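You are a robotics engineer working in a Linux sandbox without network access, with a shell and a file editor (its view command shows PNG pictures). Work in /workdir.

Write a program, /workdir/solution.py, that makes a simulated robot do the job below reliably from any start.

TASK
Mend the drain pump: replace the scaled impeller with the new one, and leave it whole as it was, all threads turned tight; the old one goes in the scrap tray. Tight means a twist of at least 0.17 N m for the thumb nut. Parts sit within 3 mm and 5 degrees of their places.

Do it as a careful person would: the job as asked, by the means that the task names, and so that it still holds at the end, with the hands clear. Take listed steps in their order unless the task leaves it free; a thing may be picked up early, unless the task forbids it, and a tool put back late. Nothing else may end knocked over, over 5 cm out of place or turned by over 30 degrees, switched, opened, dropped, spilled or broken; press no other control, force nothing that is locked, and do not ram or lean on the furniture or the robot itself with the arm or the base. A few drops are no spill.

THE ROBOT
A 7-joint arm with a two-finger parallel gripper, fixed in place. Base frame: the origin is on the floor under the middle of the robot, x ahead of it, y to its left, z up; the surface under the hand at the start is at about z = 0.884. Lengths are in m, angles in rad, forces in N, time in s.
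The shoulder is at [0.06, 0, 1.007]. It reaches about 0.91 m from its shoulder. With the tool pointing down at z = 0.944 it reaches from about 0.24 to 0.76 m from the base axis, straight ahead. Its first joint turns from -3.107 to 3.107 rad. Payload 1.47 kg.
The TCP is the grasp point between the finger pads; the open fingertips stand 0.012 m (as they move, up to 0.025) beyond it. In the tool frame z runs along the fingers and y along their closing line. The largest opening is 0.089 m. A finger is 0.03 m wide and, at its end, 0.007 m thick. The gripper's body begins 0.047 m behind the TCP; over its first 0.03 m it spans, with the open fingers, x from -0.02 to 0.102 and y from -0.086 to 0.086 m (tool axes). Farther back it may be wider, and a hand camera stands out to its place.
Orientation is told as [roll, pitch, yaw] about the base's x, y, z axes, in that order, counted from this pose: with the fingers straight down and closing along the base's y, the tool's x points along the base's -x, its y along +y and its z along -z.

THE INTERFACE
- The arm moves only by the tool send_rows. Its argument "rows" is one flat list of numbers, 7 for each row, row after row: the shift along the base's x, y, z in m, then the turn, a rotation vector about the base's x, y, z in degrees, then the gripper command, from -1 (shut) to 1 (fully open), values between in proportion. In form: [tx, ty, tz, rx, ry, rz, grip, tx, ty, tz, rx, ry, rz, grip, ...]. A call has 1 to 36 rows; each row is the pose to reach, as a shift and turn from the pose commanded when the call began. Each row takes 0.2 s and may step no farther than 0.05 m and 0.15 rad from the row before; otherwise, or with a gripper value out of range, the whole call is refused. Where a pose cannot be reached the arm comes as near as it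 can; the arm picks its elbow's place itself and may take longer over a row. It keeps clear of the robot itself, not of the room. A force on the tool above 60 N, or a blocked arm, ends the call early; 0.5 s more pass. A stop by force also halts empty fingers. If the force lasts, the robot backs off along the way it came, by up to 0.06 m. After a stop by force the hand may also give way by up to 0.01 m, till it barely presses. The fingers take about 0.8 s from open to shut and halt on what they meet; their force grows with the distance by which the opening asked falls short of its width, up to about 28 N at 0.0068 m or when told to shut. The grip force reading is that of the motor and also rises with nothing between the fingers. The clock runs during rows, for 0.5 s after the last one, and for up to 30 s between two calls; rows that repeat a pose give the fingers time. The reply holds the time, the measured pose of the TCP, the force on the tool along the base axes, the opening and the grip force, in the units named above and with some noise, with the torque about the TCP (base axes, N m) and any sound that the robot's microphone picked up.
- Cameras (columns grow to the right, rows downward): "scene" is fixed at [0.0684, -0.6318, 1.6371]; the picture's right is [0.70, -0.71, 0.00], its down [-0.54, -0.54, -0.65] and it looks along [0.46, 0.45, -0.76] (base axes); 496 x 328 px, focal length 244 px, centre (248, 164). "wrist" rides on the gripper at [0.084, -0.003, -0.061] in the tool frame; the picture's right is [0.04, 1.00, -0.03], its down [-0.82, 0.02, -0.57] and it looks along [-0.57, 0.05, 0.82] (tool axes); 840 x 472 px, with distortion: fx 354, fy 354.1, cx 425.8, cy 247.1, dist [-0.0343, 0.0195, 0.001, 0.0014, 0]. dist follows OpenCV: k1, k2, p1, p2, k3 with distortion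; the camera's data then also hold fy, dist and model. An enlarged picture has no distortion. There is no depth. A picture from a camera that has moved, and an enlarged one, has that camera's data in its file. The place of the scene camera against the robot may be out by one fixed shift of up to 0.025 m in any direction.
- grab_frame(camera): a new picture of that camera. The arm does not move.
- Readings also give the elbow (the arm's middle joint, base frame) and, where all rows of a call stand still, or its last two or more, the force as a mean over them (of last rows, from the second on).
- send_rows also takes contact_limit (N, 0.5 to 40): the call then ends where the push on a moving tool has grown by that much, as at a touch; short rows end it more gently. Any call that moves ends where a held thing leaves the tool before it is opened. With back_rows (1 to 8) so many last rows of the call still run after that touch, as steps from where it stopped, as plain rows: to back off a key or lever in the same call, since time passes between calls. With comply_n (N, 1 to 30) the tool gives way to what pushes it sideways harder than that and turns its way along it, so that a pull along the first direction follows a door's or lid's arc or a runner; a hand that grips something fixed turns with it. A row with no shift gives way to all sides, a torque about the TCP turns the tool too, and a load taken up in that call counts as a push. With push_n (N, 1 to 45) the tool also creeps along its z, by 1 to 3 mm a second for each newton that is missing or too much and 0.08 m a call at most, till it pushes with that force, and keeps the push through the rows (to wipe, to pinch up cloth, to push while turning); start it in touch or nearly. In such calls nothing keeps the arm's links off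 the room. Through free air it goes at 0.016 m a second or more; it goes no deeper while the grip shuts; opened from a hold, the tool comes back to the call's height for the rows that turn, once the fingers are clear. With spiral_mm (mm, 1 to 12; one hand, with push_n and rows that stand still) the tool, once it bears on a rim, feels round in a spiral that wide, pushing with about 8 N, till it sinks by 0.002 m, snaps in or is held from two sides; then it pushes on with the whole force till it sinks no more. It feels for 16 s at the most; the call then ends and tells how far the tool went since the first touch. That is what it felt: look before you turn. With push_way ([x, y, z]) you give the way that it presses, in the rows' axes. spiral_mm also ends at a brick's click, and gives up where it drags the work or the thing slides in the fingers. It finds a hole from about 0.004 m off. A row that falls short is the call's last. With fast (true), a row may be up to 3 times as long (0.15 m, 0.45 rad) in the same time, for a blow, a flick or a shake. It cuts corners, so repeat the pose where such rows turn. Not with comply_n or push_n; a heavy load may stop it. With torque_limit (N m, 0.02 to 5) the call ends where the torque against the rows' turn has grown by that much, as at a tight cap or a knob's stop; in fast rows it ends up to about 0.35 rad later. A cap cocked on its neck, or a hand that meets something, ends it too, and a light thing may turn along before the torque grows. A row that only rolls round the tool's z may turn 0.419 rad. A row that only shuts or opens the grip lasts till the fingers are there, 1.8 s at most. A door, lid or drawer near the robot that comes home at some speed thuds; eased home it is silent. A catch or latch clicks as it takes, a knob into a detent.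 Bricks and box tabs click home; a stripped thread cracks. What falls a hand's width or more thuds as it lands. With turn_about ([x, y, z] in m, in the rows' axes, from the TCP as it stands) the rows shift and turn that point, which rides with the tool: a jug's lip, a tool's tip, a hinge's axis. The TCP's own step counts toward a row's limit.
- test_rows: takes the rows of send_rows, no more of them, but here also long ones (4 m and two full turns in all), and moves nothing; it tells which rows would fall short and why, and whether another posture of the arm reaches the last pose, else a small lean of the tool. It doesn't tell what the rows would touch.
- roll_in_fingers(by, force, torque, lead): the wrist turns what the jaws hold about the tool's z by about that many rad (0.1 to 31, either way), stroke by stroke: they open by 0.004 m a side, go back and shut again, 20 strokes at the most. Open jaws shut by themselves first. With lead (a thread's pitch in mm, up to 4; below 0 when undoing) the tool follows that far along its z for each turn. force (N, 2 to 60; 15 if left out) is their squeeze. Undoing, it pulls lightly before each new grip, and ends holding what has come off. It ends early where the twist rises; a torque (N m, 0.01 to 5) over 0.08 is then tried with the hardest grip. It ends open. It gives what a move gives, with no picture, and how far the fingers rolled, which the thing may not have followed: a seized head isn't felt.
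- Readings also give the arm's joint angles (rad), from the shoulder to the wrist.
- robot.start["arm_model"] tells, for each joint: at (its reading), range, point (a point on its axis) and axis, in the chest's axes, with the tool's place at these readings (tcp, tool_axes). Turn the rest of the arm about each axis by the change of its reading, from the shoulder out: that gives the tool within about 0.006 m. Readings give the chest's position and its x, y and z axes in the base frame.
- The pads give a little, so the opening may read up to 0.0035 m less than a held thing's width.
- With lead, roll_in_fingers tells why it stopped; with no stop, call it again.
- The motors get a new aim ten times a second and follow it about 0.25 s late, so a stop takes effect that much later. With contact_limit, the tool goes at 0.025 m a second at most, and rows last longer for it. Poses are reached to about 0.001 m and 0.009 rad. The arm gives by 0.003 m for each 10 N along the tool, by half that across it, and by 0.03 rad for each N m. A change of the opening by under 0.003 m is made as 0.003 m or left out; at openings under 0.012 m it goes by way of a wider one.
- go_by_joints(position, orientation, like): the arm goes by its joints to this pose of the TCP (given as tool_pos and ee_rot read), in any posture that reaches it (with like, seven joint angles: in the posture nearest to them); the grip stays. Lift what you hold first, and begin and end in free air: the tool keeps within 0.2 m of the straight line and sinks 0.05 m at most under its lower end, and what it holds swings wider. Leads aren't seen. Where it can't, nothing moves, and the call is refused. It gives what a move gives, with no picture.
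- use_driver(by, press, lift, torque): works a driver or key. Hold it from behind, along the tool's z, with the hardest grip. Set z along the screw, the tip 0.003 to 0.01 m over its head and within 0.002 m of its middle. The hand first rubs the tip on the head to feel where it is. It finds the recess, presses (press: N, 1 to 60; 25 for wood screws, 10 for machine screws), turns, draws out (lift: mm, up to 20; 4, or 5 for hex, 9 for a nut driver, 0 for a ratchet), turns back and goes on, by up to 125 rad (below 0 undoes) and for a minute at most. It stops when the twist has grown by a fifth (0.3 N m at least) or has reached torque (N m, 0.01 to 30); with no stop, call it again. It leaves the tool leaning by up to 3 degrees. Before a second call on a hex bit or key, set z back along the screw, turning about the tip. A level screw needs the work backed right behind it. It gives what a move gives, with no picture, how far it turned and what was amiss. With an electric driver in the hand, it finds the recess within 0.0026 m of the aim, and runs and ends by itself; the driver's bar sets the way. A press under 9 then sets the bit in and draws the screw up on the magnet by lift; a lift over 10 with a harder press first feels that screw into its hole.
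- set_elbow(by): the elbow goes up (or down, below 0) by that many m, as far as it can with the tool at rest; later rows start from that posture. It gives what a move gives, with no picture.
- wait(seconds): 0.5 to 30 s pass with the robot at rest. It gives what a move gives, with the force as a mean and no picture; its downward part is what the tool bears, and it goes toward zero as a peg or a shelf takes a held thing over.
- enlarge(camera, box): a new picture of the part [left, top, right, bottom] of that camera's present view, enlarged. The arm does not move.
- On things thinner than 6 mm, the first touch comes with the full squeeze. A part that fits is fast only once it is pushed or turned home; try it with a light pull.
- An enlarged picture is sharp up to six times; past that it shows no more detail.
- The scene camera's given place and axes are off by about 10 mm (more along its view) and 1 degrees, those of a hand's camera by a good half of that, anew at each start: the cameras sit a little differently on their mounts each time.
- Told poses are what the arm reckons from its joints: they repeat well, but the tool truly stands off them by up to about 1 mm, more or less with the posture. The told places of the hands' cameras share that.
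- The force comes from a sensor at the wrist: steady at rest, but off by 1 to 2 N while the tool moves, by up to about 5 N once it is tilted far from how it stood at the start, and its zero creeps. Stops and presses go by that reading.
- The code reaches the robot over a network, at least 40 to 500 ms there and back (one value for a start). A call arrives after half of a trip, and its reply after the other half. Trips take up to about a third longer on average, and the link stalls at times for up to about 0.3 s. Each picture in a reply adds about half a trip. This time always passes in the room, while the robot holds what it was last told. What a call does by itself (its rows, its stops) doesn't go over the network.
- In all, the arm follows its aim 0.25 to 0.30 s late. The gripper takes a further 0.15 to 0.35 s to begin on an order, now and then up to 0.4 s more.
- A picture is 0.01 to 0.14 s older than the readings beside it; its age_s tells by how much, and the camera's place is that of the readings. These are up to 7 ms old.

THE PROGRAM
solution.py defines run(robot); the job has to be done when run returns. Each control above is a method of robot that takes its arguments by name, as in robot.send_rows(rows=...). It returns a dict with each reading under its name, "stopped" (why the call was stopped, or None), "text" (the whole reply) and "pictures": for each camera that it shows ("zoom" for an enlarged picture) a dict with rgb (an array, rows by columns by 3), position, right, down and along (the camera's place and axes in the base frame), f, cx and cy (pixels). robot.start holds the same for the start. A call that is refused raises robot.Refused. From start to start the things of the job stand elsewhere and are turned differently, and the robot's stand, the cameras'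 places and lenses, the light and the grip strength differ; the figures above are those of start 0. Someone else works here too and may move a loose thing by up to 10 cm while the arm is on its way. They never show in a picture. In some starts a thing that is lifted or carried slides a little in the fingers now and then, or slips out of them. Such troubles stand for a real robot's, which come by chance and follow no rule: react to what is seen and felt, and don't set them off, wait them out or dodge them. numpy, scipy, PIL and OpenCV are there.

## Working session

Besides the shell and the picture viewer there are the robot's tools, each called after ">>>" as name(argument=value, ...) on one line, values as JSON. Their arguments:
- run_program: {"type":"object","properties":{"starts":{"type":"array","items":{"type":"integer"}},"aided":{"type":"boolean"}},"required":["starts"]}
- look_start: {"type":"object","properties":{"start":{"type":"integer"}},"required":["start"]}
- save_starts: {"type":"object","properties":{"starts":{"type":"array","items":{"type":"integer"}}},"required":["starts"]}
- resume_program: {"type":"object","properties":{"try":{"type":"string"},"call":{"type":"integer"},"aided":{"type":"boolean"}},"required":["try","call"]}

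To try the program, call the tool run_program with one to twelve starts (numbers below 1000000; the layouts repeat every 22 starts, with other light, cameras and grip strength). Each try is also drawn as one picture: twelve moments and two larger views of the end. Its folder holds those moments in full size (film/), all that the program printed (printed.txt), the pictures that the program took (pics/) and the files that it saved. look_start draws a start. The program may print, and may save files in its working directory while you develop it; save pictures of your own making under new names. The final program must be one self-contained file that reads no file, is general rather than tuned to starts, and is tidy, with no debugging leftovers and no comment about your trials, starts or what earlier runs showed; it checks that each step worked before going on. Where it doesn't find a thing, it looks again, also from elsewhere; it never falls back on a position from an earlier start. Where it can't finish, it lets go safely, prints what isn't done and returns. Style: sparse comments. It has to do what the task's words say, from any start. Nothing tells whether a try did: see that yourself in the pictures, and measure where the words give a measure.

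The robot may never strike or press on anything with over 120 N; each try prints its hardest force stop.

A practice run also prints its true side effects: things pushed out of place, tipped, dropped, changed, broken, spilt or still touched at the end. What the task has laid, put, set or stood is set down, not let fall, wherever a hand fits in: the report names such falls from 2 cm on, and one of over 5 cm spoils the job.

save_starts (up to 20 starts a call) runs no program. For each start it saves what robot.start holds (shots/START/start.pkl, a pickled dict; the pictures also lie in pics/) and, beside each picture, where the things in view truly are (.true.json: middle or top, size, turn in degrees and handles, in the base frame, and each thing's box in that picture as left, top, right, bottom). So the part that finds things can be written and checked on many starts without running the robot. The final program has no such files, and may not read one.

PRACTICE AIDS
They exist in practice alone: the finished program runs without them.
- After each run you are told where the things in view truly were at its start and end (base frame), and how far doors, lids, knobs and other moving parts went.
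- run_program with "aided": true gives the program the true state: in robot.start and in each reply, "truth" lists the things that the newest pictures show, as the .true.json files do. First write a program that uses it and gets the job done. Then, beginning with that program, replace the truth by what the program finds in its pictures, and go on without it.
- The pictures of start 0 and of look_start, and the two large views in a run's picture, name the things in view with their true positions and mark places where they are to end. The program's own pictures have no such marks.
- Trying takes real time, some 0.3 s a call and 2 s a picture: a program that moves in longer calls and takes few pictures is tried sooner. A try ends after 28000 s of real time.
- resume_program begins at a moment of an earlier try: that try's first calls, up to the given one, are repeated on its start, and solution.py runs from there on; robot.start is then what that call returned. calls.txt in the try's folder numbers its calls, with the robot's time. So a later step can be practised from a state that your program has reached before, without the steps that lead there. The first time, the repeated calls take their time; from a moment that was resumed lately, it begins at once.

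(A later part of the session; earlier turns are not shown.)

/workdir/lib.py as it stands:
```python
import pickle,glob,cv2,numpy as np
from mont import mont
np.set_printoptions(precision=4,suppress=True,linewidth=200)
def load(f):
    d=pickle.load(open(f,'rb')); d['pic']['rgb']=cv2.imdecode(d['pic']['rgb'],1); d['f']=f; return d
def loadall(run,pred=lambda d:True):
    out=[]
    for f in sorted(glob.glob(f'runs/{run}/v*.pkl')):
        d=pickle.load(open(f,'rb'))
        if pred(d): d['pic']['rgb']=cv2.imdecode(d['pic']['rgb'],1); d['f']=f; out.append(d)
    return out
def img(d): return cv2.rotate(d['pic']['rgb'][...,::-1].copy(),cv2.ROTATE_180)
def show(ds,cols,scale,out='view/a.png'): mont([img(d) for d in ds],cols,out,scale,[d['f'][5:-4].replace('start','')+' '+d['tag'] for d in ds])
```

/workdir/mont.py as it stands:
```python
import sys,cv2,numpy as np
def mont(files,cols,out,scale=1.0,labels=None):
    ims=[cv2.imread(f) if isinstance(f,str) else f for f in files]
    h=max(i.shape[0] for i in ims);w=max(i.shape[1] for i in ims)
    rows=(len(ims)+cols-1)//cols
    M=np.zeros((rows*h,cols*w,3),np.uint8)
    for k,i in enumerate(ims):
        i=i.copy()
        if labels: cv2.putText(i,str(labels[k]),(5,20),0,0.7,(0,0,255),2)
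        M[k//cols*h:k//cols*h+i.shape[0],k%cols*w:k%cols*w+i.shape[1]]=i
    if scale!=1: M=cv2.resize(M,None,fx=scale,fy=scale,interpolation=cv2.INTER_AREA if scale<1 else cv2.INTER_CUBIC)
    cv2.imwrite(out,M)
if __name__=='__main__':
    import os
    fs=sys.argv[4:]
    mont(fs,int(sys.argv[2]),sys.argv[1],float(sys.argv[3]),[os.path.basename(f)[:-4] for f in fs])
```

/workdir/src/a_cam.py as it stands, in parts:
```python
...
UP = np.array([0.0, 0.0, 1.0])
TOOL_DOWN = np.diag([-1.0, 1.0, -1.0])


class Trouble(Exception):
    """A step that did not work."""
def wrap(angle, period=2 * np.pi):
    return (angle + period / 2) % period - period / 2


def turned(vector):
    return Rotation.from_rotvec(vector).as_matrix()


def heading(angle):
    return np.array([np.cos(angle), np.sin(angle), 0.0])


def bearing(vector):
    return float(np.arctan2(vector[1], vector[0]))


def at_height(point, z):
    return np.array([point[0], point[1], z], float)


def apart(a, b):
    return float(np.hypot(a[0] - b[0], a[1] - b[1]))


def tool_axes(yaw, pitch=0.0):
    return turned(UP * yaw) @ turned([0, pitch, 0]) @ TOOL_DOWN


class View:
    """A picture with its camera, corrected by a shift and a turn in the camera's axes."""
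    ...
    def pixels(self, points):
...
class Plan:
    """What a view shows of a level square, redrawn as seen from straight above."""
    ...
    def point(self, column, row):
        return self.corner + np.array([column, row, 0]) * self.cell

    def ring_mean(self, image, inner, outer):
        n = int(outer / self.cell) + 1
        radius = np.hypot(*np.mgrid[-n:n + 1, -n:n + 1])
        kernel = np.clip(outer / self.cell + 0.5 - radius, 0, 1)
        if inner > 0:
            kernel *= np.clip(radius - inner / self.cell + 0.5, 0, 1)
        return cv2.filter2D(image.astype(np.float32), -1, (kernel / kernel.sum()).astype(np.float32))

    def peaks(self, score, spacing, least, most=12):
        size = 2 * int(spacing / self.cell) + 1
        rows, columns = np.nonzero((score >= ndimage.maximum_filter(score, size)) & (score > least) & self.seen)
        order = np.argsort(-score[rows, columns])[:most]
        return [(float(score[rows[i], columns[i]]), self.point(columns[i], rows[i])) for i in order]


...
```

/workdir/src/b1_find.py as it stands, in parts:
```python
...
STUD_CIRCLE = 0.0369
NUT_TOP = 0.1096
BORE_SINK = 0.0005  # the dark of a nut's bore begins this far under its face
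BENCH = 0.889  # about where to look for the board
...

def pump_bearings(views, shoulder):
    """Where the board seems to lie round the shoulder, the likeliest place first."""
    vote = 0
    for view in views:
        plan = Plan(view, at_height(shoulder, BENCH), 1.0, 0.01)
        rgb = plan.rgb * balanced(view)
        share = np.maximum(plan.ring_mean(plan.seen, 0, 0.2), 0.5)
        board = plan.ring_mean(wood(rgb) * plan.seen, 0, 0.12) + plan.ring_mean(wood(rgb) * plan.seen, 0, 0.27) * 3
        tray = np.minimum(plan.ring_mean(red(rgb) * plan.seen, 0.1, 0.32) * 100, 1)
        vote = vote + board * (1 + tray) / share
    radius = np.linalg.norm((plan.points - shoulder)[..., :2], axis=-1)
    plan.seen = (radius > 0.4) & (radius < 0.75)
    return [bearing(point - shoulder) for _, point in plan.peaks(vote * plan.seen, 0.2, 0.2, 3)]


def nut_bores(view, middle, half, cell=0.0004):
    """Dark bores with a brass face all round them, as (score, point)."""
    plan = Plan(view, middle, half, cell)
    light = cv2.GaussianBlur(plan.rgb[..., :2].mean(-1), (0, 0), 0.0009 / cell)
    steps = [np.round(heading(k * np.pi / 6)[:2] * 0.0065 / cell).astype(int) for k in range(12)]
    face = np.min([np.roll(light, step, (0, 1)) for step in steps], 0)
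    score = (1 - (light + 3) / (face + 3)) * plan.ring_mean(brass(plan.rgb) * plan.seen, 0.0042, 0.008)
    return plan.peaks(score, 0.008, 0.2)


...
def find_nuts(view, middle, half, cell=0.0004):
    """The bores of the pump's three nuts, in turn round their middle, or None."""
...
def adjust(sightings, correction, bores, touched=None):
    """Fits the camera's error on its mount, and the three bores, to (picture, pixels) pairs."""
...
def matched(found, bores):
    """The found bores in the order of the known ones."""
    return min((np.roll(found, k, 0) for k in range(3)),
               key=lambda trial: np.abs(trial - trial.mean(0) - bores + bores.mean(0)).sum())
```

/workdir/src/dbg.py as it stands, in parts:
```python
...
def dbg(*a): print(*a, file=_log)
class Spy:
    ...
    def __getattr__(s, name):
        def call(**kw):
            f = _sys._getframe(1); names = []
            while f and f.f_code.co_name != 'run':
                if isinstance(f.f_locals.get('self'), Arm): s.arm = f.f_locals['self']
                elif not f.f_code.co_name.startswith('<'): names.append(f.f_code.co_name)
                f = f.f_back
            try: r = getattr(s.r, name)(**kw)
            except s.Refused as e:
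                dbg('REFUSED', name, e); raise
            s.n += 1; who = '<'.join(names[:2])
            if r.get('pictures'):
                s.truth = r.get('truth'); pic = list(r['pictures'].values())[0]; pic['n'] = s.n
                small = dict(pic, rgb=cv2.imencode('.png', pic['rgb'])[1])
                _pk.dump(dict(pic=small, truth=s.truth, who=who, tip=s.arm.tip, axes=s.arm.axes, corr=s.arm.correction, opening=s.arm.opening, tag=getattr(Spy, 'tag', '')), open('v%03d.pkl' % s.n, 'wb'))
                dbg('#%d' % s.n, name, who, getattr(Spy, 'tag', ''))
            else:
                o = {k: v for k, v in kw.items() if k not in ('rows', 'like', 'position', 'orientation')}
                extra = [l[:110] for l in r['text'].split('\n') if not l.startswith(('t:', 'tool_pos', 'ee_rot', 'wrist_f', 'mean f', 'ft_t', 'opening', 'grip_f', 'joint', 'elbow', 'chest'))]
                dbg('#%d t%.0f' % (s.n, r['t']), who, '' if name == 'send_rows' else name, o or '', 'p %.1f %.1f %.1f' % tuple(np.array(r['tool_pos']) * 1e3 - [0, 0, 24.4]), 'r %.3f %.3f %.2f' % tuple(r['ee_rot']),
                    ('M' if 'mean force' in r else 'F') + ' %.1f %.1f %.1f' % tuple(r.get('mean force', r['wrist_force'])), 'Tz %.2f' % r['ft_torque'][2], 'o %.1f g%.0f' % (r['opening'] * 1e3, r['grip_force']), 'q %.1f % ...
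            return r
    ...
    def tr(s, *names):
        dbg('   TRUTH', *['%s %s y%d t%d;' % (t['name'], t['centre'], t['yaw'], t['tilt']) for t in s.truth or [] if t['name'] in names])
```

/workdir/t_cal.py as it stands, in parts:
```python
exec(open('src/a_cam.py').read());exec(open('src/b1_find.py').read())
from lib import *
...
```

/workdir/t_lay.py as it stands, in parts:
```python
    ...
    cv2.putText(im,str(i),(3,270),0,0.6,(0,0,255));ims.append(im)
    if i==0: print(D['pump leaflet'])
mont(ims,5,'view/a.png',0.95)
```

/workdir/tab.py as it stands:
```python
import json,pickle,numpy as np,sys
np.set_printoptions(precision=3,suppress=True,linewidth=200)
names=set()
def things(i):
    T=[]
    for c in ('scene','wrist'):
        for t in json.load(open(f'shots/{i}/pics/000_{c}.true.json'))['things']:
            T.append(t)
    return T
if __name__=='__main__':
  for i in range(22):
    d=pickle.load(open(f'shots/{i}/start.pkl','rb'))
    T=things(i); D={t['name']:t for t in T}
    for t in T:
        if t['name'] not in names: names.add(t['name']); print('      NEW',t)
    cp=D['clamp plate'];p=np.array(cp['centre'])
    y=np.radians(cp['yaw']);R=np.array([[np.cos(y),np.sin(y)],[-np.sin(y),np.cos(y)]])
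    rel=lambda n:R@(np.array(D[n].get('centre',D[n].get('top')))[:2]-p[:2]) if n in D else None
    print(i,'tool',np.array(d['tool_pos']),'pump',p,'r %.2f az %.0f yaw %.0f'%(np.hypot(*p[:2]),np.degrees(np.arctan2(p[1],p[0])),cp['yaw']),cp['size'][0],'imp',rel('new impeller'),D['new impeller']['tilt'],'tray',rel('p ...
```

View /workdir/view/a.png

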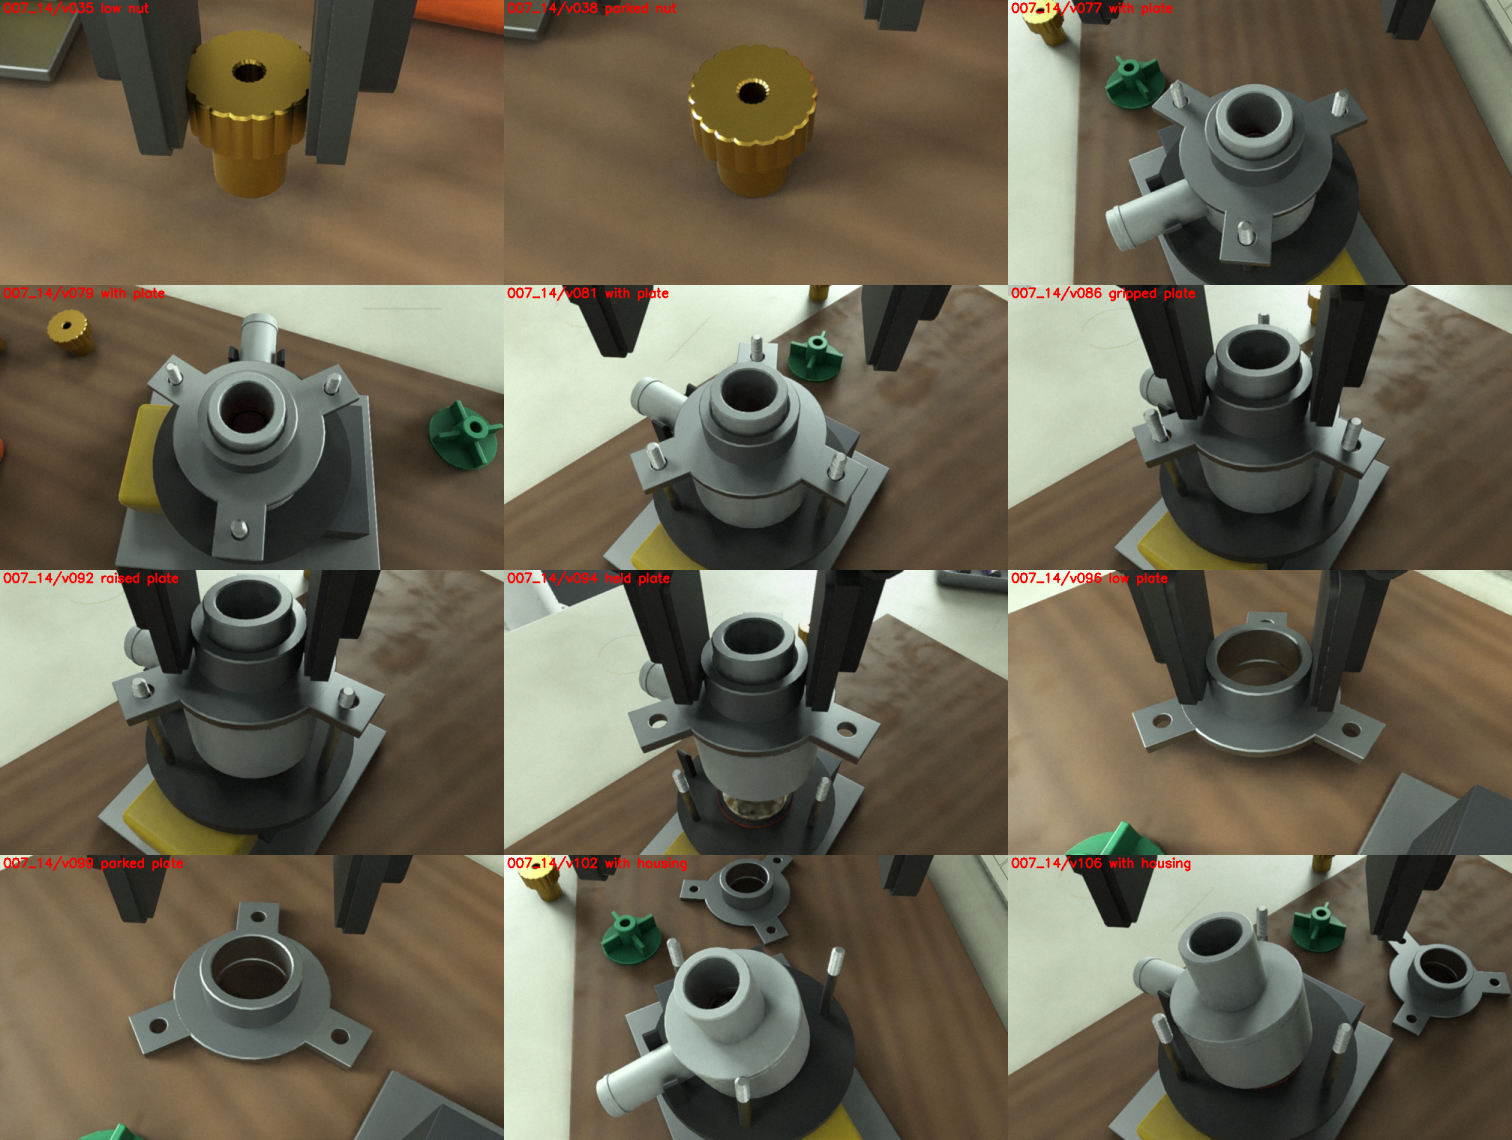

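```bash
cd /workdir && sed -i "s/if i==0: print(D\['pump leaflet'\])/if i==3: print(list(D))/" t_lay.py && python3 t_lay.py
```

```text
['new impeller', 'pump housing', 'clamp plate', 'thumb nut', 'pump scrap', 'pump motor']Traceback (most recent call last):
  File "/workdir/t_lay.py", line 12, in <module>
    p=np.array(t.get('centre',t.get('top')));s=t['size'];y=np.radians(t.get('yaw',0));u=np.array([np.cos(y),np.sin(y)])*s[0]/2;v=np.array([-np.sin(y),np.cos(y)])*s[1]/2
                                               ~^^^^^^^^
KeyError: 'size'
```

```bash
cd /workdir && python3 -c "
from tab import things
S={}
for i in range(22):
    for t in things(i): S.setdefault(t['name'],[]).append(t)
for k,v in S.items(): print(k,len(v),str(v[0])[:250] if len(v)<22 else '')
"
```

```text
new impeller 44 
pump housing 44 
clamp plate 44 
thumb nut 128 
pump scrap 44 
rechargeable battery 24 
battery tray 6 {'name': 'battery tray', 'centre': [0.615, -0.334, 0.882], 'size': [0.15, 0.075, 0.016], 'yaw': -151.0, 'tilt': 0, 'foot_top_z': [0.874, 0.89], 'box': [136, 280, 178, 301]}
pump motor 22 
pump parts board 12 {'name': 'pump parts board', 'centre': [0.319, -0.589, 0.879], 'size': [0.533, 0.242, 0.009], 'yaw': -149.0, 'tilt': 0, 'foot_top_z': [0.874, 0.883], 'box': [185, 246, 310, 294]}
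scrap tray 10 {'name': 'scrap tray', 'centre': [0.382, -0.539, 0.892], 'size': [0.11, 0.1, 0.025], 'yaw': -43.0, 'tilt': 0, 'foot_top_z': [0.879, 0.904], 'box': [363, 186, 396, 202]}
face flannel 4 {'name': 'face flannel', 'centre': [0.116, -0.729, 0.878], 'corners': [[0.107, -0.866, 0.878], [0.254, -0.736, 0.878], [0.124, -0.586, 0.878], [-0.024, -0.716, 0.878]], 'top_z': 0.881, 'own_corners': [[0.124, -0.586, 0.878], [-0.024, -0.716, 0.878], 
peg drawer 2 {'name': 'peg drawer', 'centre': [0.413, -0.383, 0.719], 'handles': [[0.244, -0.202, 0.743]], 'moves': 'slides', 'axis': [-0.68, 0.73, 0.0], 'now': 0.0, 'shut_open': [0.0, 0.4], 'box': [165, 196, 222, 238]}
```

```bash
cd /workdir && cat > t_lay.py <<'E'
from tab import things
from lib import *
for i in range(22):
    D={t['name']:t for t in things(i)}
    for f in glob.glob(f'runs/*_start{i}/v0[01]*.pkl'):
        for t in pickle.load(open(f,'rb')).get('truth') or []: D.setdefault(t['name'],t)
    c=np.array(D['clamp plate']['centre'])[:2];az=np.arctan2(c[1],c[0]-0.06);y=np.radians(D['clamp plate']['yaw']+90)
    R=np.array([[np.cos(y),np.sin(y)],[-np.sin(y),np.cos(y)]])
    rel=lambda n:np.round(R@(np.array(D[n].get('centre',D[n].get('top')))[:2]-c)*1000).astype(int) if n in D else ''
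    w=lambda a:int((a+180)%360-180)
    print(i,'r%.3f'%np.hypot(c[0]-.06,c[1]),w(np.degrees(y-az)),'imp',rel('new impeller'),'tray',rel('pump scrap'),'board',rel('pump parts board'),w(D['pump parts board']['yaw']-D['clamp plate']['yaw']) if 'pump parts board' in D else '','leaf',rel('pump leaflet'),[D['pump leaflet'][k] for k in('size','tilt')] if 'pump leaflet' in D else '')
E
python3 t_lay.py; python3 -c "
from lib import *
import json
ims=[]
for i in range(22):
    t=[t for t in json.load(open(f'shots/{i}/pics/000_wrist.true.json'))['things'] if t['name']=='clamp plate'][0]['box']
    im=cv2.copyMakeBorder(cv2.imread(f'shots/{i}/pics/000_wrist.png'),200,200,200,200,0);x,y=(t[0]+t[2])//2+200,(t[1]+t[3])//2+200
    ims.append(im[y-70:y+110,x-170:x+170][::-1,::-1])
mont(ims,5,'view/a.png',1,list(range(22)))
"
```

```text
0 r0.559 10 imp [ 29 124] tray [  44 -181] board [11  6] -7 leaf [286  53] [[0.42, 0.193, 0.265], 0]
1 r0.631 -4 imp [  4 145] tray [  73 -185] board [13 -6] 11 leaf  
2 r0.562 2 imp [ 47 144] tray [  94 -194] board   leaf  
3 r0.634 -24 imp [-120   84] tray [  88 -155] board   leaf  
4 r0.578 -4 imp [-23 139] tray [  33 -202] board [-17 -13] 3 leaf  
5 r0.619 6 imp [ 42 130] tray [  44 -191] board   leaf  
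6 r0.641 -16 imp [-110   -9] tray [  53 -206] board [-11   5] 8 leaf [243 119] [[0.42, 0.193, 0.265], 0]
7 r0.582 -2 imp [-11 120] tray [ 110 -158] board   leaf  
8 r0.555 -13 imp [-33 149] tray [  42 -208] board   leaf  
9 r0.617 -6 imp [-31 121] tray [  77 -199] board [-15 -17] 11 leaf [229 115] [[0.42, 0.193, 0.265], 0]
10 r0.565 3 imp [111  84] tray [  57 -174] board [14 13] -3 leaf  
11 r0.622 25 imp [-122   27] tray [ -22 -181] board   leaf  
12 r0.624 -9 imp [  7 152] tray [  47 -165] board   leaf  
13 r0.598 7 imp [-115  120] tray [  14 -194] board   leaf  
14 r0.616 13 imp [-39 116] tray [  24 -203] board [16  2] -15 leaf [298  42] [[0.42, 0.193, 0.265], 0]
15 r0.641 -12 imp [-115   46] tray [   2 -189] board   leaf  
16 r0.586 12 imp [  5 164] tray [  -5 -214] board   leaf  
17 r0.577 0 imp [-126  -60] tray [  -2 -217] board   leaf  
18 r0.580 4 imp [ 27 119] tray [  64 -215] board   leaf  
19 r0.607 23 imp [ 86 101] tray [ -11 -213] board [  0 -20] -17 leaf  
20 r0.647 0 imp [-27 126] tray [ -35 -221] board [-18 -15] -16 leaf [250   3] [[0.42, 0.193, 0.265], 0]
21 r0.620 12 imp [-27 167] tray [  70 -176] board [ 9 17] 0 leaf [276 115] [[0.42, 0.193, 0.265], 0]
```

View /workdir/view/a.png

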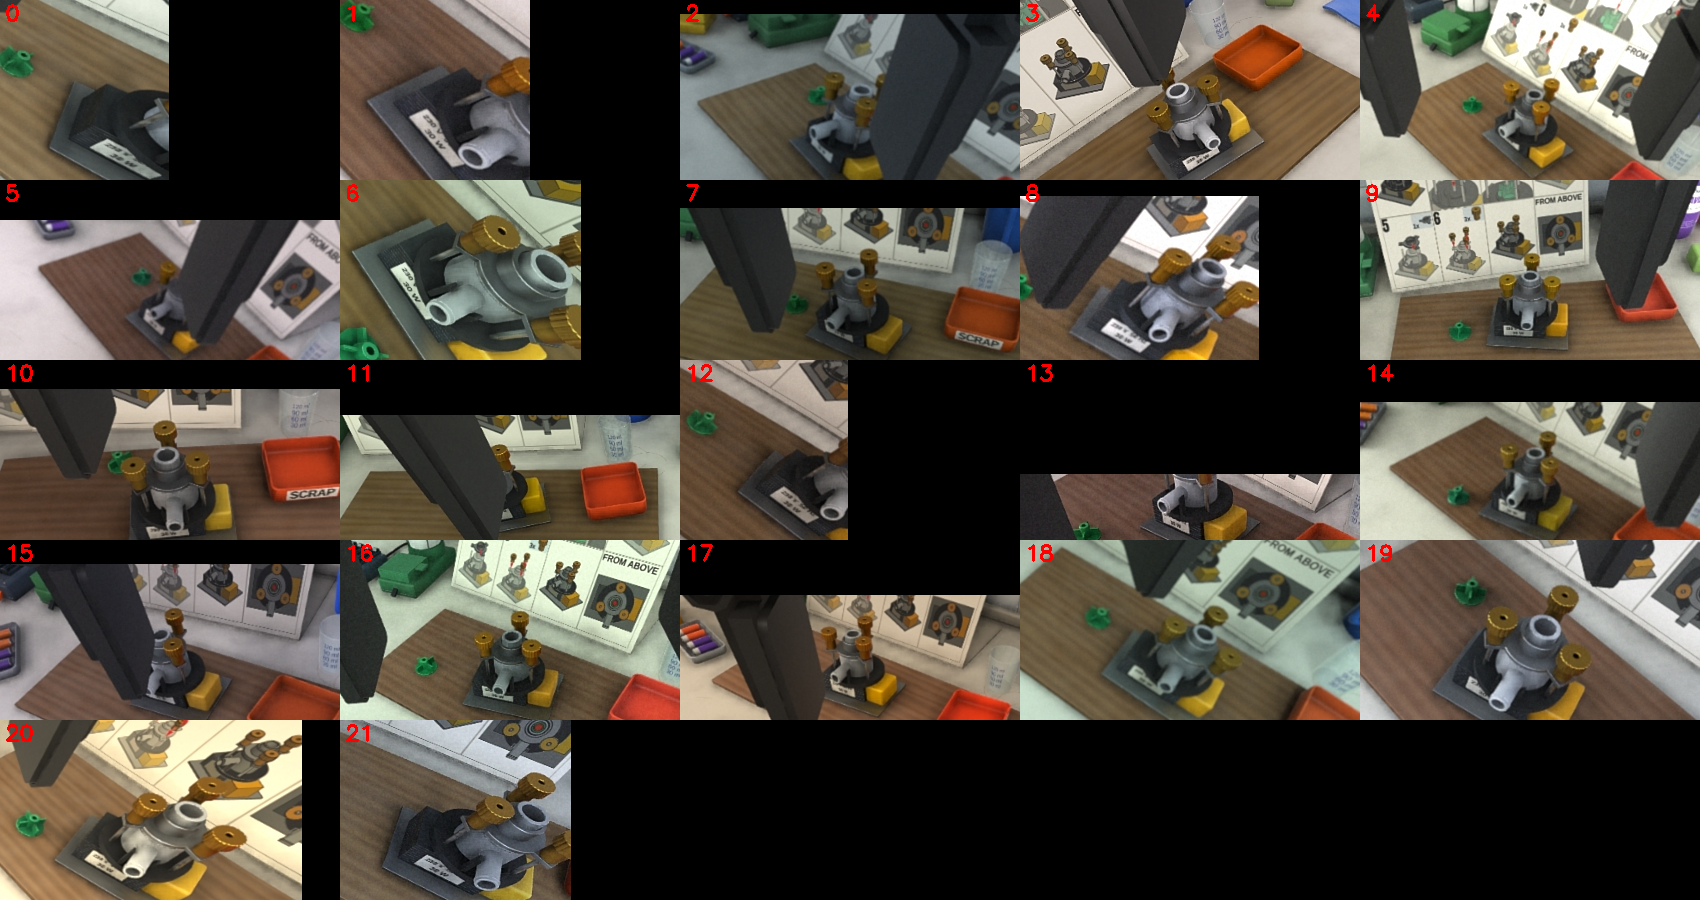

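```bash
cd /workdir && python3 -c "
import pickle,numpy as np
for i in (0,5,9,42,64):
    d=pickle.load(open(f'shots/{i}/start.pkl','rb'));m=d['arm_model']
    if i==0: print(list(d),str(m)[:500])
    print(d['chest position'],d['chest axes'],d['ee_rot'])
"; grep -h "out of reach" runs/007*/log.txt | head -2 | cut -c1-300; grep -h stopped runs/007*/log.txt | sed 's/.*stopped/stopped/' | cut -c1-60 | sed 's/[0-9]\+/N/g' | sort | uniq -c
```

```text
['stopped', 'text', 't', 'tool_pos', 'ee_rot', 'wrist_force', 'ft_torque', 'opening', 'grip_force', 'joint angles', 'elbow', 'chest position', 'chest axes', 'pictures', 'arm_model'] {'at': [-1.49086, -0.83444, 0.64211, 1.81532, 0.50772, 1.99648, 2.34433], 'range': [[-3.05433, 3.05433], [-2.02458, 2.05949], [-3.05433, 3.05433], [-0.05236, 3.15905], [-3.05433, 3.05433], [-1.65806, 3.10669], [-3.05433, 3.05433]], 'point': [[0.06, 0.0, 0.0], [0.06, 0.0, 0.0], [0.0427, 0.2164, 0.1968], [0.0763, 0.1907, 0.2279], [0.3014, 0.0136, 0.431], [0.3014, 0.0136, 0.431], [0.3543, -0.041, 0.334]], 'axis': [[0.0, 0.0, 1.0], [0.9968, 0.0799, 0.0], [-0.0592, 0.7385, 0.6717], [0.7661, 0.465, -0
[0.0, -0.0, 1.0071] [[1.0, -0.0005, 0.0], [0.0005, 1.0, 0.0], [0.0, 0.0, 1.0]] [0.0, 0.0, -0.002]
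[-0.0001, 0.0001, 1.007] [[1.0, 0.0, 0.0], [0.0, 1.0, 0.0], [0.0, 0.0, 1.0]] [0.0, -0.002, 0.0]
[0.0001, 0.0001, 1.0071] [[1.0, -0.0001, 0.0], [0.0001, 1.0, 0.0], [0.0, 0.0, 1.0]] [0.0, 0.0, 0.0]
[0.0002, 0.0002, 1.0069] [[1.0, 0.0003, 0.0], [-0.0003, 1.0, 0.0], [0.0, 0.0, 1.0]] [0.002, 0.002, 0.004]
[0.0, 0.0, 1.0068] [[1.0, 0.0003, 0.0], [-0.0003, 1.0, 0.0], [0.0, 0.0, 1.0]] [0.0, 0.0, 0.0]
#173 t315 park  {'fast': True} p 471.9 -518.6 1015.2 r -0.003 -0.002 0.42 F -0.2 -0.1 0.2 Tz 0.01 o 0.0 g23 q -0.2 1.79 out of reach, approached as far as the arm can: row 5 (row 5: the arm is stretched; short by 0.03 m and 0.297 
#176 t326 park  {'contact_limit': 2} p 454.4 -566.6 946.9 r -0.004 0.000 0.42 F -0.1 -0.3 0.0 Tz 0.01 o 0.0 g23 q -0.0 1.76 out of reach, approached as far as the arm can: row 8 (row 8: the arm is stretched; short by 0.003 m and 0.0 r
      1 stopped in row N: the arm was blocked (hand on something out
     27 stopped in row N: the force on the tool changed by as much a
      6 stopped in row N: the force on the tool passed its limit at 
```

```bash
cd /workdir && python3 - <<'E'
s=open('src/a_cam.py').read()
s=s.replace('''def tool_axes(yaw, pitch=0.0):
    return turned(UP * yaw) @ turned([0, pitch, 0]) @ TOOL_DOWN
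''','''def tool_axes(yaw, lean=(0.0, 0.0)):
    """The lean is a turn about a level axis, made after the yaw."""
    return turned([*lean, 0.0]) @ turned(UP * yaw) @ TOOL_DOWN


def lean_of(axis):
    """The turn about a level axis that takes the vertical to this axis."""
    return np.arccos(np.clip(axis[2], -1, 1)) * heading(bearing(axis) + np.pi / 2)[:2]
''')
s=s.replace("TOOL_DOWN = np.diag([-1.0, 1.0, -1.0])\n","TOOL_DOWN = np.diag([-1.0, 1.0, -1.0])\nSHOULDER = np.array([0.06, 0.0, 1.007])\n")
open('src/a_cam.py','w').write(s)
s=open('src/b1_find.py').read()
s=s.replace("def pump_bearings(views, shoulder):","def pump_bearings(views):").replace("shoulder, BENCH","SHOULDER, BENCH").replace("- shoulder","- SHOULDER")
s=s.replace('''    return plan.peaks(score, 0.008, 0.2)''','''    return plan.peaks(score * (plan.ring_mean(plan.seen, 0, 0.008) > 0.98), 0.008, 0.2)''')
open('src/b1_find.py','w').write(s)
E
cat > src/c_arm.py <<'E'


WIDEST = 0.089
FINGER = 0.0244  # from the TCP to the tips of nearly shut fingers
ROLL_LIMIT = 2.75
UPRIGHT = np.zeros(2)


def reach(z, lean=0.0):
    """How far from the shoulder's axis the tips get at this height, when they lean outward."""
    hand, offset, span = 0.2712, 0.076, 0.639
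    rise = z + hand * np.cos(lean) - offset * np.sin(lean) - SHOULDER[2]
    return np.sqrt(span ** 2 - rise ** 2) + hand * np.sin(lean) + offset * np.cos(lean)


def outward(point):
    return heading(bearing(point - SHOULDER))


def in_reach(point, lean=UPRIGHT):
    out = outward(point)
    return point - out * max(0.0, apart(point, SHOULDER) - reach(point[2], lean[0] * out[1] - lean[1] * out[0]))


def lean_to_reach(point):
    needed = next((a for a in np.arange(0, 0.7, 0.02) if reach(point[2], a) >= apart(point, SHOULDER)), 0.7)
    return needed * np.cross(outward(point), UP)[:2]


class Arm:
    """Moves the fingertips. A pose is their place, the yaw counted on through whole turns, and the lean."""

    def __init__(self, robot):
        self.robot, self.reading = robot, robot.start
        self.pose, self.width = self._felt(0.0), WIDEST
        self.free_readings = 1
        self.correction = np.zeros(6)
        self.lens = robot.start["pictures"]["wrist"]
        view = View(self.lens)
        self.camera_place = self.axes.T @ (view.eye - self.tip)
        self.camera_axes = self.axes.T @ view.axes

    @property
    def axes(self):
        return Rotation.from_euler("xyz", self.reading["ee_rot"]).as_matrix() @ TOOL_DOWN

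    @property
    def tip(self):
        return np.array(self.reading["tool_pos"], float) + FINGER * self.axes[:, 2]

    @property
    def aim(self):
        return self.pose[:3].copy()

    @property
    def yaw(self):
        return self.pose[3]

    @property
    def force(self):
        return np.array(self.reading.get("mean force", self.reading["wrist_force"]), float)

    @property
    def opening(self):
        return self.reading["opening"]

    @property
    def roll(self):
        return self.reading["joint angles"][6]

    def yaw_for(self, roll, place=None):
        """The yaw at which the last joint stands at about this angle."""
        joints = self.reading["joint angles"]
        level = np.pi + bearing(self.aim - SHOULDER)
        level = self.yaw + joints[6] + wrap(level - self.yaw - joints[6])
        swing = 0.0 if place is None else wrap(bearing(place - SHOULDER) - bearing(self.aim - SHOULDER))
        return level + swing - roll

    def go(self, *legs, **options):
        """Runs straight legs; tells whether they were run to their end."""
        steps = []
        here, width = self.pose, self.width
        for leg in legs:
            lean = leg.get("lean", UPRIGHT if np.linalg.norm(here[4:]) < 0.015 else here[4:])
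            there = np.array([*leg.get("to", here[:3]), leg.get("yaw", here[3]), *lean])
            width = leg.get("width", width)
            change = there - here
            tilt = np.linalg.norm(change[4:])
            count = max(1, int(np.ceil(max(
                (np.linalg.norm(change[:3]) + FINGER * tilt) / leg.get("step", 0.04),
                np.hypot(change[3], 2 * tilt) / leg.get("turn", 0.38 if options.get("fast") else 0.13)))))
            steps += [(here + change * k / count, width) for k in range(1, count + 1)]
            steps += [(there, width)] * leg.get("hold", 0)
            here = there
        return all(self._send(steps[first:first + 36], options) for first in range(0, len(steps), 36))

    def grip(self, width, hold=0):
        self._send([(self.pose, width)] * (1 + hold), {})
        return self.opening

    def _felt(self, near_yaw):
        lean = lean_of(-self.axes[:, 2])
        yaw = bearing(-turned([*lean, 0.0]).T @ self.axes[:, 0])
        return np.array([*self.tip, near_yaw + wrap(yaw - near_yaw), *lean])

    def _send(self, steps, options):
        before = tool_axes(self.yaw, self.pose[4:])
        rows = []
        for pose, width in steps:
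            axes = tool_axes(pose[3], pose[4:])
            rows += [*(pose[:3] - self.aim - FINGER * (axes - before)[:, 2]),
                     *Rotation.from_matrix(axes @ before.T).as_rotvec(degrees=True),
                     np.clip(2 * width / WIDEST - 1, -1, 1)]
        unrolled = self.yaw + self.roll - bearing(self.aim)
        self.reading = self.robot.send_rows(rows=[round(float(x), 7) for x in rows], **options)
        whole = not self.reading["stopped"] and "out of reach" not in self.reading["text"]
        pose, self.width = steps[-1]
        felt = self._felt(unrolled - self.roll + bearing(self.tip))
        # After a stop or a push the commanded pose is unknown: it is learnt again from readings in free air.
        if not whole or "push_n" in options:
            self.pose, self.free_readings = felt, 0
        elif np.linalg.norm(self.force) < 1.2 and np.linalg.norm(pose[:3] - self.aim) > 0.002:
            self.free_readings += 1
            self.pose = pose + (felt - pose) / min(self.free_readings + 0.3, 4)
        else:
            self.pose = pose
        return whole

    def go_upright(self, place, yaw):
        """Goes by the joints into the posture with the elbow on top."""
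        roll = wrap(np.pi + bearing(place) - yaw)
        self.reading = self.robot.go_by_joints(
            position=[float(x) for x in place + FINGER * UP], orientation=[0.0, 0.0, float(wrap(yaw))],
            like=[bearing(place), 0.0, 0.0, 1.4, 0.0, 1.7, float(roll)])
        self.pose = np.array([*place, yaw, 0.0, 0.0])

    def look(self, camera="wrist"):
        picture = self.robot.grab_frame(camera=camera)["pictures"][camera]
        return View(picture, self.correction) if camera == "wrist" else View(picture)

    def look_at(self, point, radius):
        """An enlarged view of the ball of this radius round the point."""
        right, down, along = (self.axes @ self.camera_axes).T
        view = View(dict(self.lens, position=self.tip + self.axes @ self.camera_place,
                         right=right, down=down, along=along), self.correction)
        size = np.array(view.rgb.shape[1::-1])
        half = np.clip(view.focal[0] * radius / ((point - view.eye) @ view.axes[:, 2]), 40, size[1] / 2)
        middle = np.clip(view.pixels(point), half, size - half)
        box = [int(x) for x in (*(middle - half), *(middle + half))]
        return View(self.robot.enlarge(camera="wrist", box=box)["pictures"]["zoom"], self.correction)
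E
cat > t_free.py <<'E'
exec(open('src/a_cam.py').read());exec(open('src/b1_find.py').read())
from lib import *
C=pickle.load(open('cal7.pkl','rb'));ims=[]
def clutter(plan):
    shade=cv2.GaussianBlur(np.log(plan.rgb+15),(0,0),0.0025/plan.cell)
    shade=shade+ (shade-shade.mean(-1,keepdims=True))
    slope=np.sqrt(sum(np.gradient(shade,axis=a)**2 for a in (0,1)).mean(-1))/plan.cell
    return slope
for s,(corr,B) in C.items():
    ds=loadall(f'007_start{s}',lambda d:d['pic']['n'] in(2,11))
    for d in ds:
        v=View(d['pic'],corr);p=Plan(v,at_height(B.mean(0),B[0,2]-0.11),0.32,0.002)
        c=clutter(p);m=np.stack([c>8,c>14,c>22],-1)*p.seen[...,None]
        ims+=[np.clip(p.rgb*p.seen[...,None],0,255).astype(np.uint8)[...,::-1],(m*255).astype(np.uint8)]
mont(ims,8,'view/a.png',0.7)
E
python3 t_free.py
```

```text
(no output)
```

View /workdir/view/a.png

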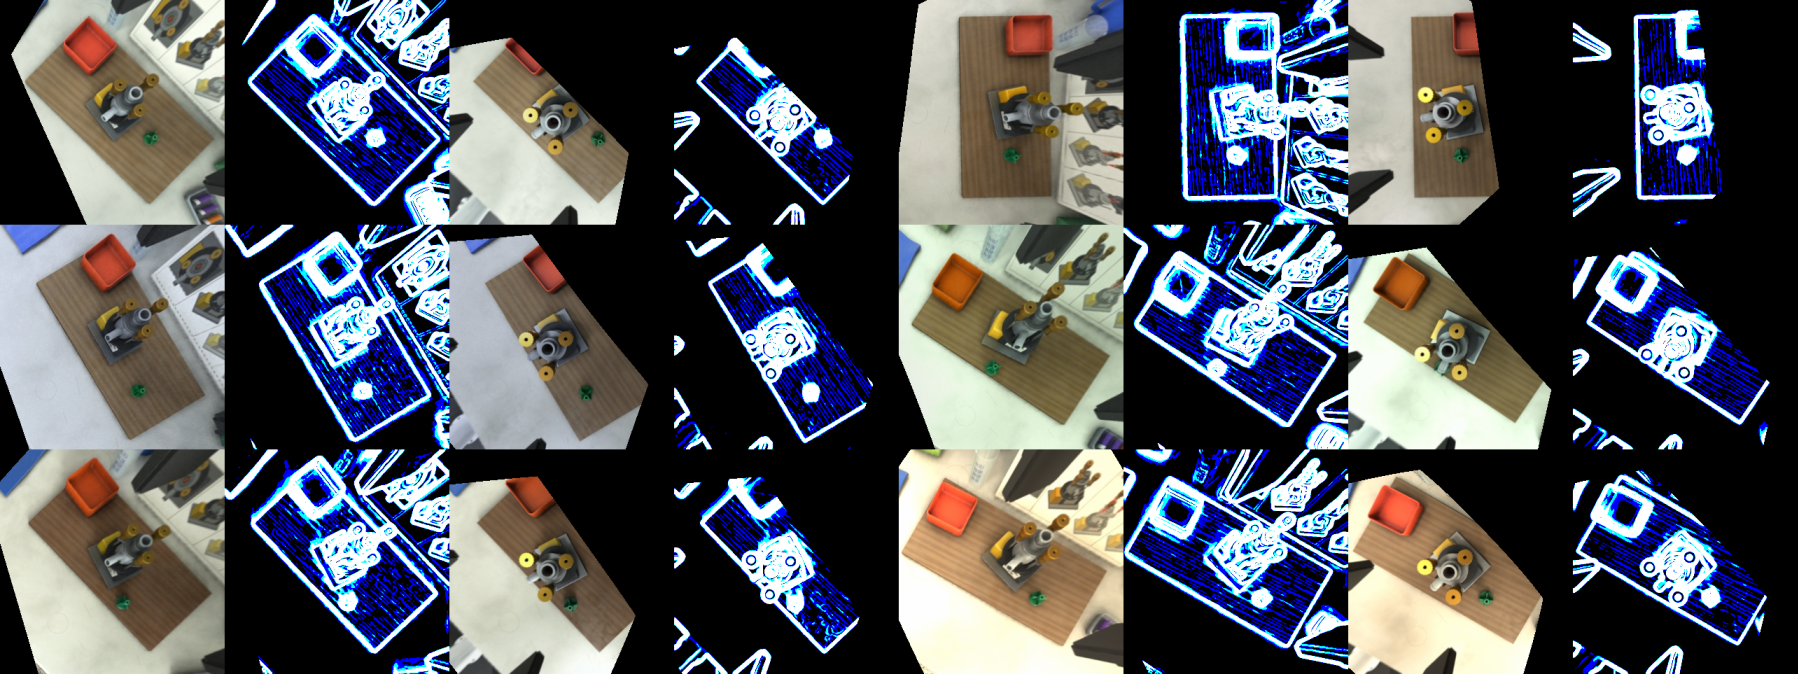

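```bash
cd /workdir && cat > src/x_cycle.py <<'E'

def clutter(plan):
    shade = cv2.GaussianBlur(np.log(plan.rgb + 15), (0, 0), 0.0025 / plan.cell)
    shade = 2 * shade - shade.mean(-1, keepdims=True)
    return np.sqrt(sum(np.gradient(shade, axis=a) ** 2 for a in (0, 1)).mean(-1)) / plan.cell > 22

def run(robot):
    robot=Spy(robot); a=Arm(robot)
    try: cycle(robot,a)
    except Trouble as e:
        dbg('TROUBLE',e); print('TROUBLE',e); Spy.tag='trouble'; a.look(); a.look_at(a.tip-UP*0.02,0.06)
        a.go(dict(to=in_reach(at_height(a.aim,1.1)),hold=2)); a.look(); robot.tr('thumb nut','pump motor','clamp plate','pump housing','shaft cap','scaled impeller','new impeller')

def cycle(robot,a):
    az=pump_bearings([View(p) for p in robot.start['pictures'].values()])[0]
    a.go_upright(at_height(SHOULDER+heading(az)*0.41,1.17),az+0.4)
    Spy.tag='over'; over=a.look(); B=find_nuts(over,at_height(SHOULDER+heading(az)*0.6,1.0),0.22,0.0008)
    if B is None: raise Trouble('no pump')
    sg=[]
    for q,back,up in ((2.6,0.06,0.10),(1.3,0.03,0.03),(0,-0.02,0.06),(-1.3,0.03,0.05),(-2.6,-0.005,0.03)):
        c=B.mean(0); y=a.yaw_for(q,c); a.go(dict(to=in_reach(c-heading(y)*back+UP*up),yaw=y,hold=1),fast=True)
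        Spy.tag='cal'; v=a.look_at(c,0.066); F=find_nuts(v,c,0.08)
        if F is None: dbg('miss'); continue
        sg.append((v.picture,v.pixels(matched(F,B))))
        if len(sg)>1: a.correction,B,e=adjust(sg,a.correction,B); dbg('CAL',a.correction,e)
    k=int(np.argmin([apart(b,SHOULDER) for b in B])); n=B[k]
    def lower(z,limit=2,step=0.002):
        return not a.go(dict(to=at_height(a.goal,z),step=step),contact_limit=limit)
    a.go(dict(to=n+UP*0.012,width=0.008,yaw=a.yaw_for(-1.3)),fast=True); a.goal=n
    if not lower(n[2]-0.01,3): raise Trouble('no touch')
    a.go(dict(to=a.aim-UP*0.001,hold=2))
    a.correction,B,e=adjust(sg,a.correction,B,(k,a.tip[2])); dbg('CAL',a.correction,e)
    N=B+UP*BORE_SINK; c=N.mean(0); s=np.mean([apart(n,c) for n in N])/STUD_CIRCLE; z0=N[:,2].min()-NUT_TOP*s
    T=lambda name:np.array([t.get('centre',t.get('top')) for t in robot.truth if t['name']==name] or [t.get('centre',t.get('top')) for t in robot.start['truth'] if t['name']==name])
    H=lambda h:z0+h*s
    far=lambda:max(N,key=lambda n:apart(n,SHOULDER))
    py=bearing(far()-c); dbg('SCALE',s,z0,[t['foot_top_z'] for t in robot.start['truth'] if t['name']=='new impeller'][0],N[:,2])
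    def travel(p,yaw,hang=0.0,width=None,lean=UPRIGHT):
        z=max(H(0.125)+hang,p[2]); w={} if width is None else dict(width=width)
        if a.aim[2]<z-0.003: a.go(dict(to=in_reach(at_height(a.aim,z)),lean=UPRIGHT))
        a.go(dict(to=in_reach(at_height(p,z)),yaw=yaw,**w),dict(to=p,lean=lean,step=0.03,hold=1),fast=True)
    def snap(tag,P,rad): Spy.tag=tag; Spy.info=dict(c=c,s=s,z0=z0,py=py,P=P); return a.look_at(P,rad)
    need=apart(far(),SHOULDER)-(reach(H(0.125))-0.004)
    if need>0.002:
        p=at_height(c-heading(py)*0.054*s,H(0.052)); y=a.yaw_for(0,p); y+=wrap(py+np.pi-y)
        travel(at_height(p,H(0.125)),y,width=0.034); snap('outlet',at_height(c,H(0.08)),0.07)
        a.goal=p
        if lower(p[2],4,0.005): raise Trouble('outlet')
        a.grip(0,2); d=-outward(far())*min(need+0.002,0.042)
        a.go(dict(to=p+UP*0.0012,hold=2))
        for f in (0.3,0.65,1): a.go(dict(to=p+UP*0.0012+d*f,step=0.004))
        a.go(dict(to=a.tip,hold=2)); a.grip(0.034); a.go(dict(to=at_height(a.aim,H(0.135))))
        y=a.yaw_for(1.3,c); travel(c+d+UP*0.03,y,width=0.089)
        N=find_nuts(snap('slid',c+d,0.066),c+d-UP*BORE_SINK,0.08)+UP*BORE_SINK; dbg('SLID',d,N.mean(0)-c,wrap(bearing(far()-N.mean(0))-py)); c=N.mean(0); py=bearing(far()-c)
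    plan=Plan(View(over.picture,a.correction),at_height(c,z0),0.34,0.002)
    room=ndimage.distance_transform_edt(plan.seen&~ndimage.binary_opening(clutter(plan),np.ones((2,2))))*plan.cell
    D=lambda p:np.linalg.norm((plan.points-p)[...,:2],axis=-1)
    def spot(radius):
        nonlocal room
        val=np.minimum(room-radius,0.045)-0.05*D(c)-(D(c)<0.135+radius)-(D(c)>0.27)-(D(SHOULDER)>min(0.62,apart(c,SHOULDER)+0.02))-(D(T('pump scrap')[0])<0.1+2*radius)
        p=plan.points.reshape(-1,3)[val.argmax()]; room=np.minimum(room,D(p)-radius); dbg('SPOT',p,val.max()); return p
    def held(tag,w):
        if abs(a.opening-w*s)>0.0045: raise Trouble('lost '+tag)
    def park(tag,p,hang,w,rad,lean=UPRIGHT):
        held(tag,w); y=a.yaw_for(2.5,p)
        travel(at_height(p,z0+hang+0.016),y,hang,lean=lean); held(tag,w)
        snap('low '+tag,a.tip-UP*hang*0.3,rad); a.goal=p
        if not lower(z0+hang-0.02): raise Trouble('no floor')
        z=a.tip[2]; dbg('DROP',tag,round((z-z0-hang)*1e3,1)); a.grip(w+0.012); g=a.tip
        a.go(dict(to=in_reach(a.aim+UP*0.035,lean),hold=1)); snap('parked '+tag,g,rad)
        return g,y
    def pick(tag,name,g,y,w,rad):
        travel(g+UP*0.03,y,width=0.06); snap('before '+tag,g,rad); a.look()
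        t=min(T(name),key=lambda t:apart(t,g))
        if apart(t,g)>0.005: dbg('MOVED',name,t,g); raise Trouble('moved '+tag)
        a.go(dict(to=g+UP*0.014,width=w+0.012,hold=2)); a.goal=g
        if lower(g[2],4,0.004): dbg('early touch')
        a.grip(0,2); held(tag,w); snap('picked '+tag,a.tip,rad)
    unit=spot(0.06); nuts=[]
    def stroke(p,start,by,dz=0,**o):
        y0=a.yaw_for(start,p)
        a.go(dict(width=0.031,hold=1),dict(yaw=y0,to=p),fast=True); a.grip(0)
        return a.go(dict(yaw=y0+by,to=p+UP*dz,**({'turn':o.pop('turn')} if 'turn' in o else {})),**o)
    for n in N:
        p=at_height(n,H(0.104)+0.0016)
        travel(p+UP*0.012,a.yaw_for(2.7,p),width=0.031); a.goal=p
        if lower(p[2],4,0.004): raise Trouble('nut approach')
        for k in range(10):
            stroke(p,2.7,5.4,0.0005,fast=True)
            if k>=4:
                a.go(dict(to=p+UP*0.003,hold=2))
                if a.force[2]>-2: break
                a.go(dict(to=p))
        else: raise Trouble('nut stays')
        a.go(dict(to=p+UP*0.014,step=0.004),contact_limit=4)
        a.go(dict(to=in_reach(p+UP*0.03),hold=1)); snap('held nut',a.tip-UP*0.012,0.035)
        nuts.append(park('nut',spot(0.015),0.018,0.023,0.03))
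    def side(k=1):
        y=a.yaw_for(1.05*k,c); return y+wrap(py+np.pi+np.pi/3-y,2*np.pi/3)
    def survey(tag,h):
        for y in (a.yaw_for(0.6,c),side(2)):
            travel(in_reach(at_height(c,H(0.125))),y,width=0.07); snap(tag,at_height(c,H(h)),0.06)
        snap(tag+' near',at_height(c,H(h)),0.025); robot.tr('pump motor')
    def take(tag,h,w,hang,rad):
        survey('with '+tag,h); a.goal=c
        a.go(dict(to=at_height(c,H(h)+0.016),width=w+0.012,hold=2))
        if lower(H(h),4,0.003): a.go(dict(to=at_height(c,a.aim[2]+0.001)))
        a.grip(0,2); held(tag,w); snap('gripped '+tag,a.tip,rad); g=at_height(c,a.aim[2])
        for k in range(1,6): a.go(dict(to=g+UP*0.0015*k,hold=2))
        snap('raised '+tag,a.tip-UP*0.01,0.06); robot.tr('pump motor')
        if a.force[2]<-8: raise Trouble('stuck '+tag)
        a.go(dict(to=at_height(c,H(0.1)+hang),step=0.006,hold=2)); snap('held '+tag,a.tip-UP*0.02,0.06)
        return g
    def fit(tag,g,w,hang,entry,push,rad):
        travel(at_height(g,H(0.1)+hang),side(2),hang-0.015); held(tag,w); snap('over '+tag,a.tip-UP*0.02,0.06)
        a.go(dict(to=g+UP*(entry+0.004),step=0.005,hold=1)); snap('entry '+tag,a.tip-UP*0.008,rad); a.goal=g
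        lower(g[2]-0.002,3); dbg('FIT',tag,round((a.tip[2]-g[2])*1e3,1))
        a.go(dict(hold=12),push_n=push); dbg('FIT',tag,round((a.tip[2]-g[2])*1e3,1))
        if a.tip[2]-g[2]>0.003:
            snap('stuck '+tag,a.tip-UP*0.008,rad); a.go(dict(hold=5),push_n=push,spiral_mm=3); dbg('FIT',tag,round((a.tip[2]-g[2])*1e3,1))
        if a.tip[2]-g[2]>0.003:
            y=a.yaw; d=0.08 if tag=='unit' else 0.5; a.go(dict(yaw=y+d,turn=d/5),dict(yaw=y-d,turn=d/5),dict(yaw=y,turn=d/5),push_n=push); dbg('FIT',tag,round((a.tip[2]-g[2])*1e3,1))
        if a.tip[2]-g[2]>0.004: raise Trouble('fit '+tag)
        a.grip(w+0.012); a.go(dict(to=a.aim+UP*0.025,hold=1)); snap('fitted '+tag,g,rad); robot.tr('pump motor','clamp plate','pump housing','shaft cap','new impeller')
    gu=take('unit',0.0975,0.026,0.054,0.06); U=park('unit',unit,0.053*s,0.026,0.06)
    gc=take('cap',0.0705,0.012,0.003,0.025); Cp=park('cap',spot(0.015),0.0025,0.012,0.025)
    gi=take('old',0.0625,0.012,0.014,0.03)
    t=at_height(T('pump scrap')[0],z0+0.04); t=t-outward(t)*0.012; park('old',t,0.02,0.012,0.03,lean_to_reach(t))
    g=at_height(T('new impeller')[0],z0+gi[2]-H(0.049)); y=max((a.yaw_for(q,g) for q in (2.6,2,-2,-2.6)),key=lambda y:-heading(y)@(g-c))
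    travel(in_reach(g+UP*0.03),y,width=0.06); Spy.tag='new'; a.look(); robot.tr('new impeller')
    if apart(T('new impeller')[0],g)>0.003: dbg('MOVED new'); g=at_height(T('new impeller')[0],g[2]); travel(in_reach(g+UP*0.03),y)
    v=snap('new',g,0.03); pl=Plan(v,at_height(g,H(0.019)),0.012,0.0001); L=pl.rgb[...,1]
    sc=pl.ring_mean(L,0.003,0.0055)-pl.ring_mean(L,0,0.0025); sc[np.linalg.norm((pl.points-g)[...,:2],axis=-1)>0.003]=-99
    h=pl.peaks(sc,0.01,-50)[0][1]; dbg('HUB',h-g); g=at_height(h,g[2])
    pick('new','new impeller',g,y,0.012,0.03); fit('new',gi,0.012,0.014,0.032,5,0.03)
    pick('cap','shaft cap',*Cp,0.012,0.025); fit('cap',gc,0.012,0.003,0.013,12,0.025)
    pick('unit','clamp plate',*U,0.026,0.06); fit('unit',gu,0.026,0.054,0.02,8,0.06)
    survey('closed',0.09)
    for n,P in zip(N,nuts):
        pick('nut','thumb nut',*P,0.023,0.03); p=at_height(n,H(0.104)+0.0016); y=a.yaw_for(-2.6,p)
        travel(in_reach(p+UP*0.025),y,0.02); held('nut',0.023); snap('over nut',a.tip-UP*0.015,0.035)
        a.go(dict(to=p+UP*0.01,hold=1)); a.goal=p; lower(p[2]-0.001,2); dbg('NUT',round((a.tip[2]-p[2])*1e3,1))
        if a.tip[2]-p[2]>0.003: a.go(dict(hold=5),push_n=4,spiral_mm=3); dbg('NUT',round((a.tip[2]-p[2])*1e3,1))
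        a.go(dict(to=p-UP*0.0003,yaw=a.yaw-5.2),fast=True)
        for k in range(11):
            if k<3: stroke(p,-2.6,-5.2,-0.0005,fast=True)
            elif not stroke(p,-2.6,-4.3,-0.0004,turn=0.12,torque_limit=0.08): break
            if k in (0,2): snap('screwing',a.tip-UP*0.012,0.025)
        snap('snug',a.tip-UP*0.012,0.025); robot.tr('pump motor'); a.grip(0,2)
        stroke(p,-1,-0.02)
        for k in range(25):
            a.go(dict(yaw=a.yaw-0.04,hold=2))
            if abs(a.reading['ft_torque'][2])>0.25: break
        a.grip(0.031); a.go(dict(to=p+UP*0.02,hold=1)); snap('tight',p,0.03); robot.tr('pump motor')
    survey('done',0.09)
E
sed -i "s/tag=getattr(Spy, 'tag', ''))/tag=getattr(Spy, 'tag', ''), info=getattr(Spy, 'info', None))/" src/dbg.py
sed -i "s/if apart(t,g)>0.005: dbg/if apart(t,g)>(0.012 if tag=='unit' else 0.005): dbg/" src/x_cycle.py
cat src/a_cam.py src/b1_find.py src/c_arm.py src/dbg.py src/x_cycle.py > solution.py && python3 -c "import solution" && (python3 -m pyflakes solution.py || true)
```

```text
python3.13: No module named pyflakes
```

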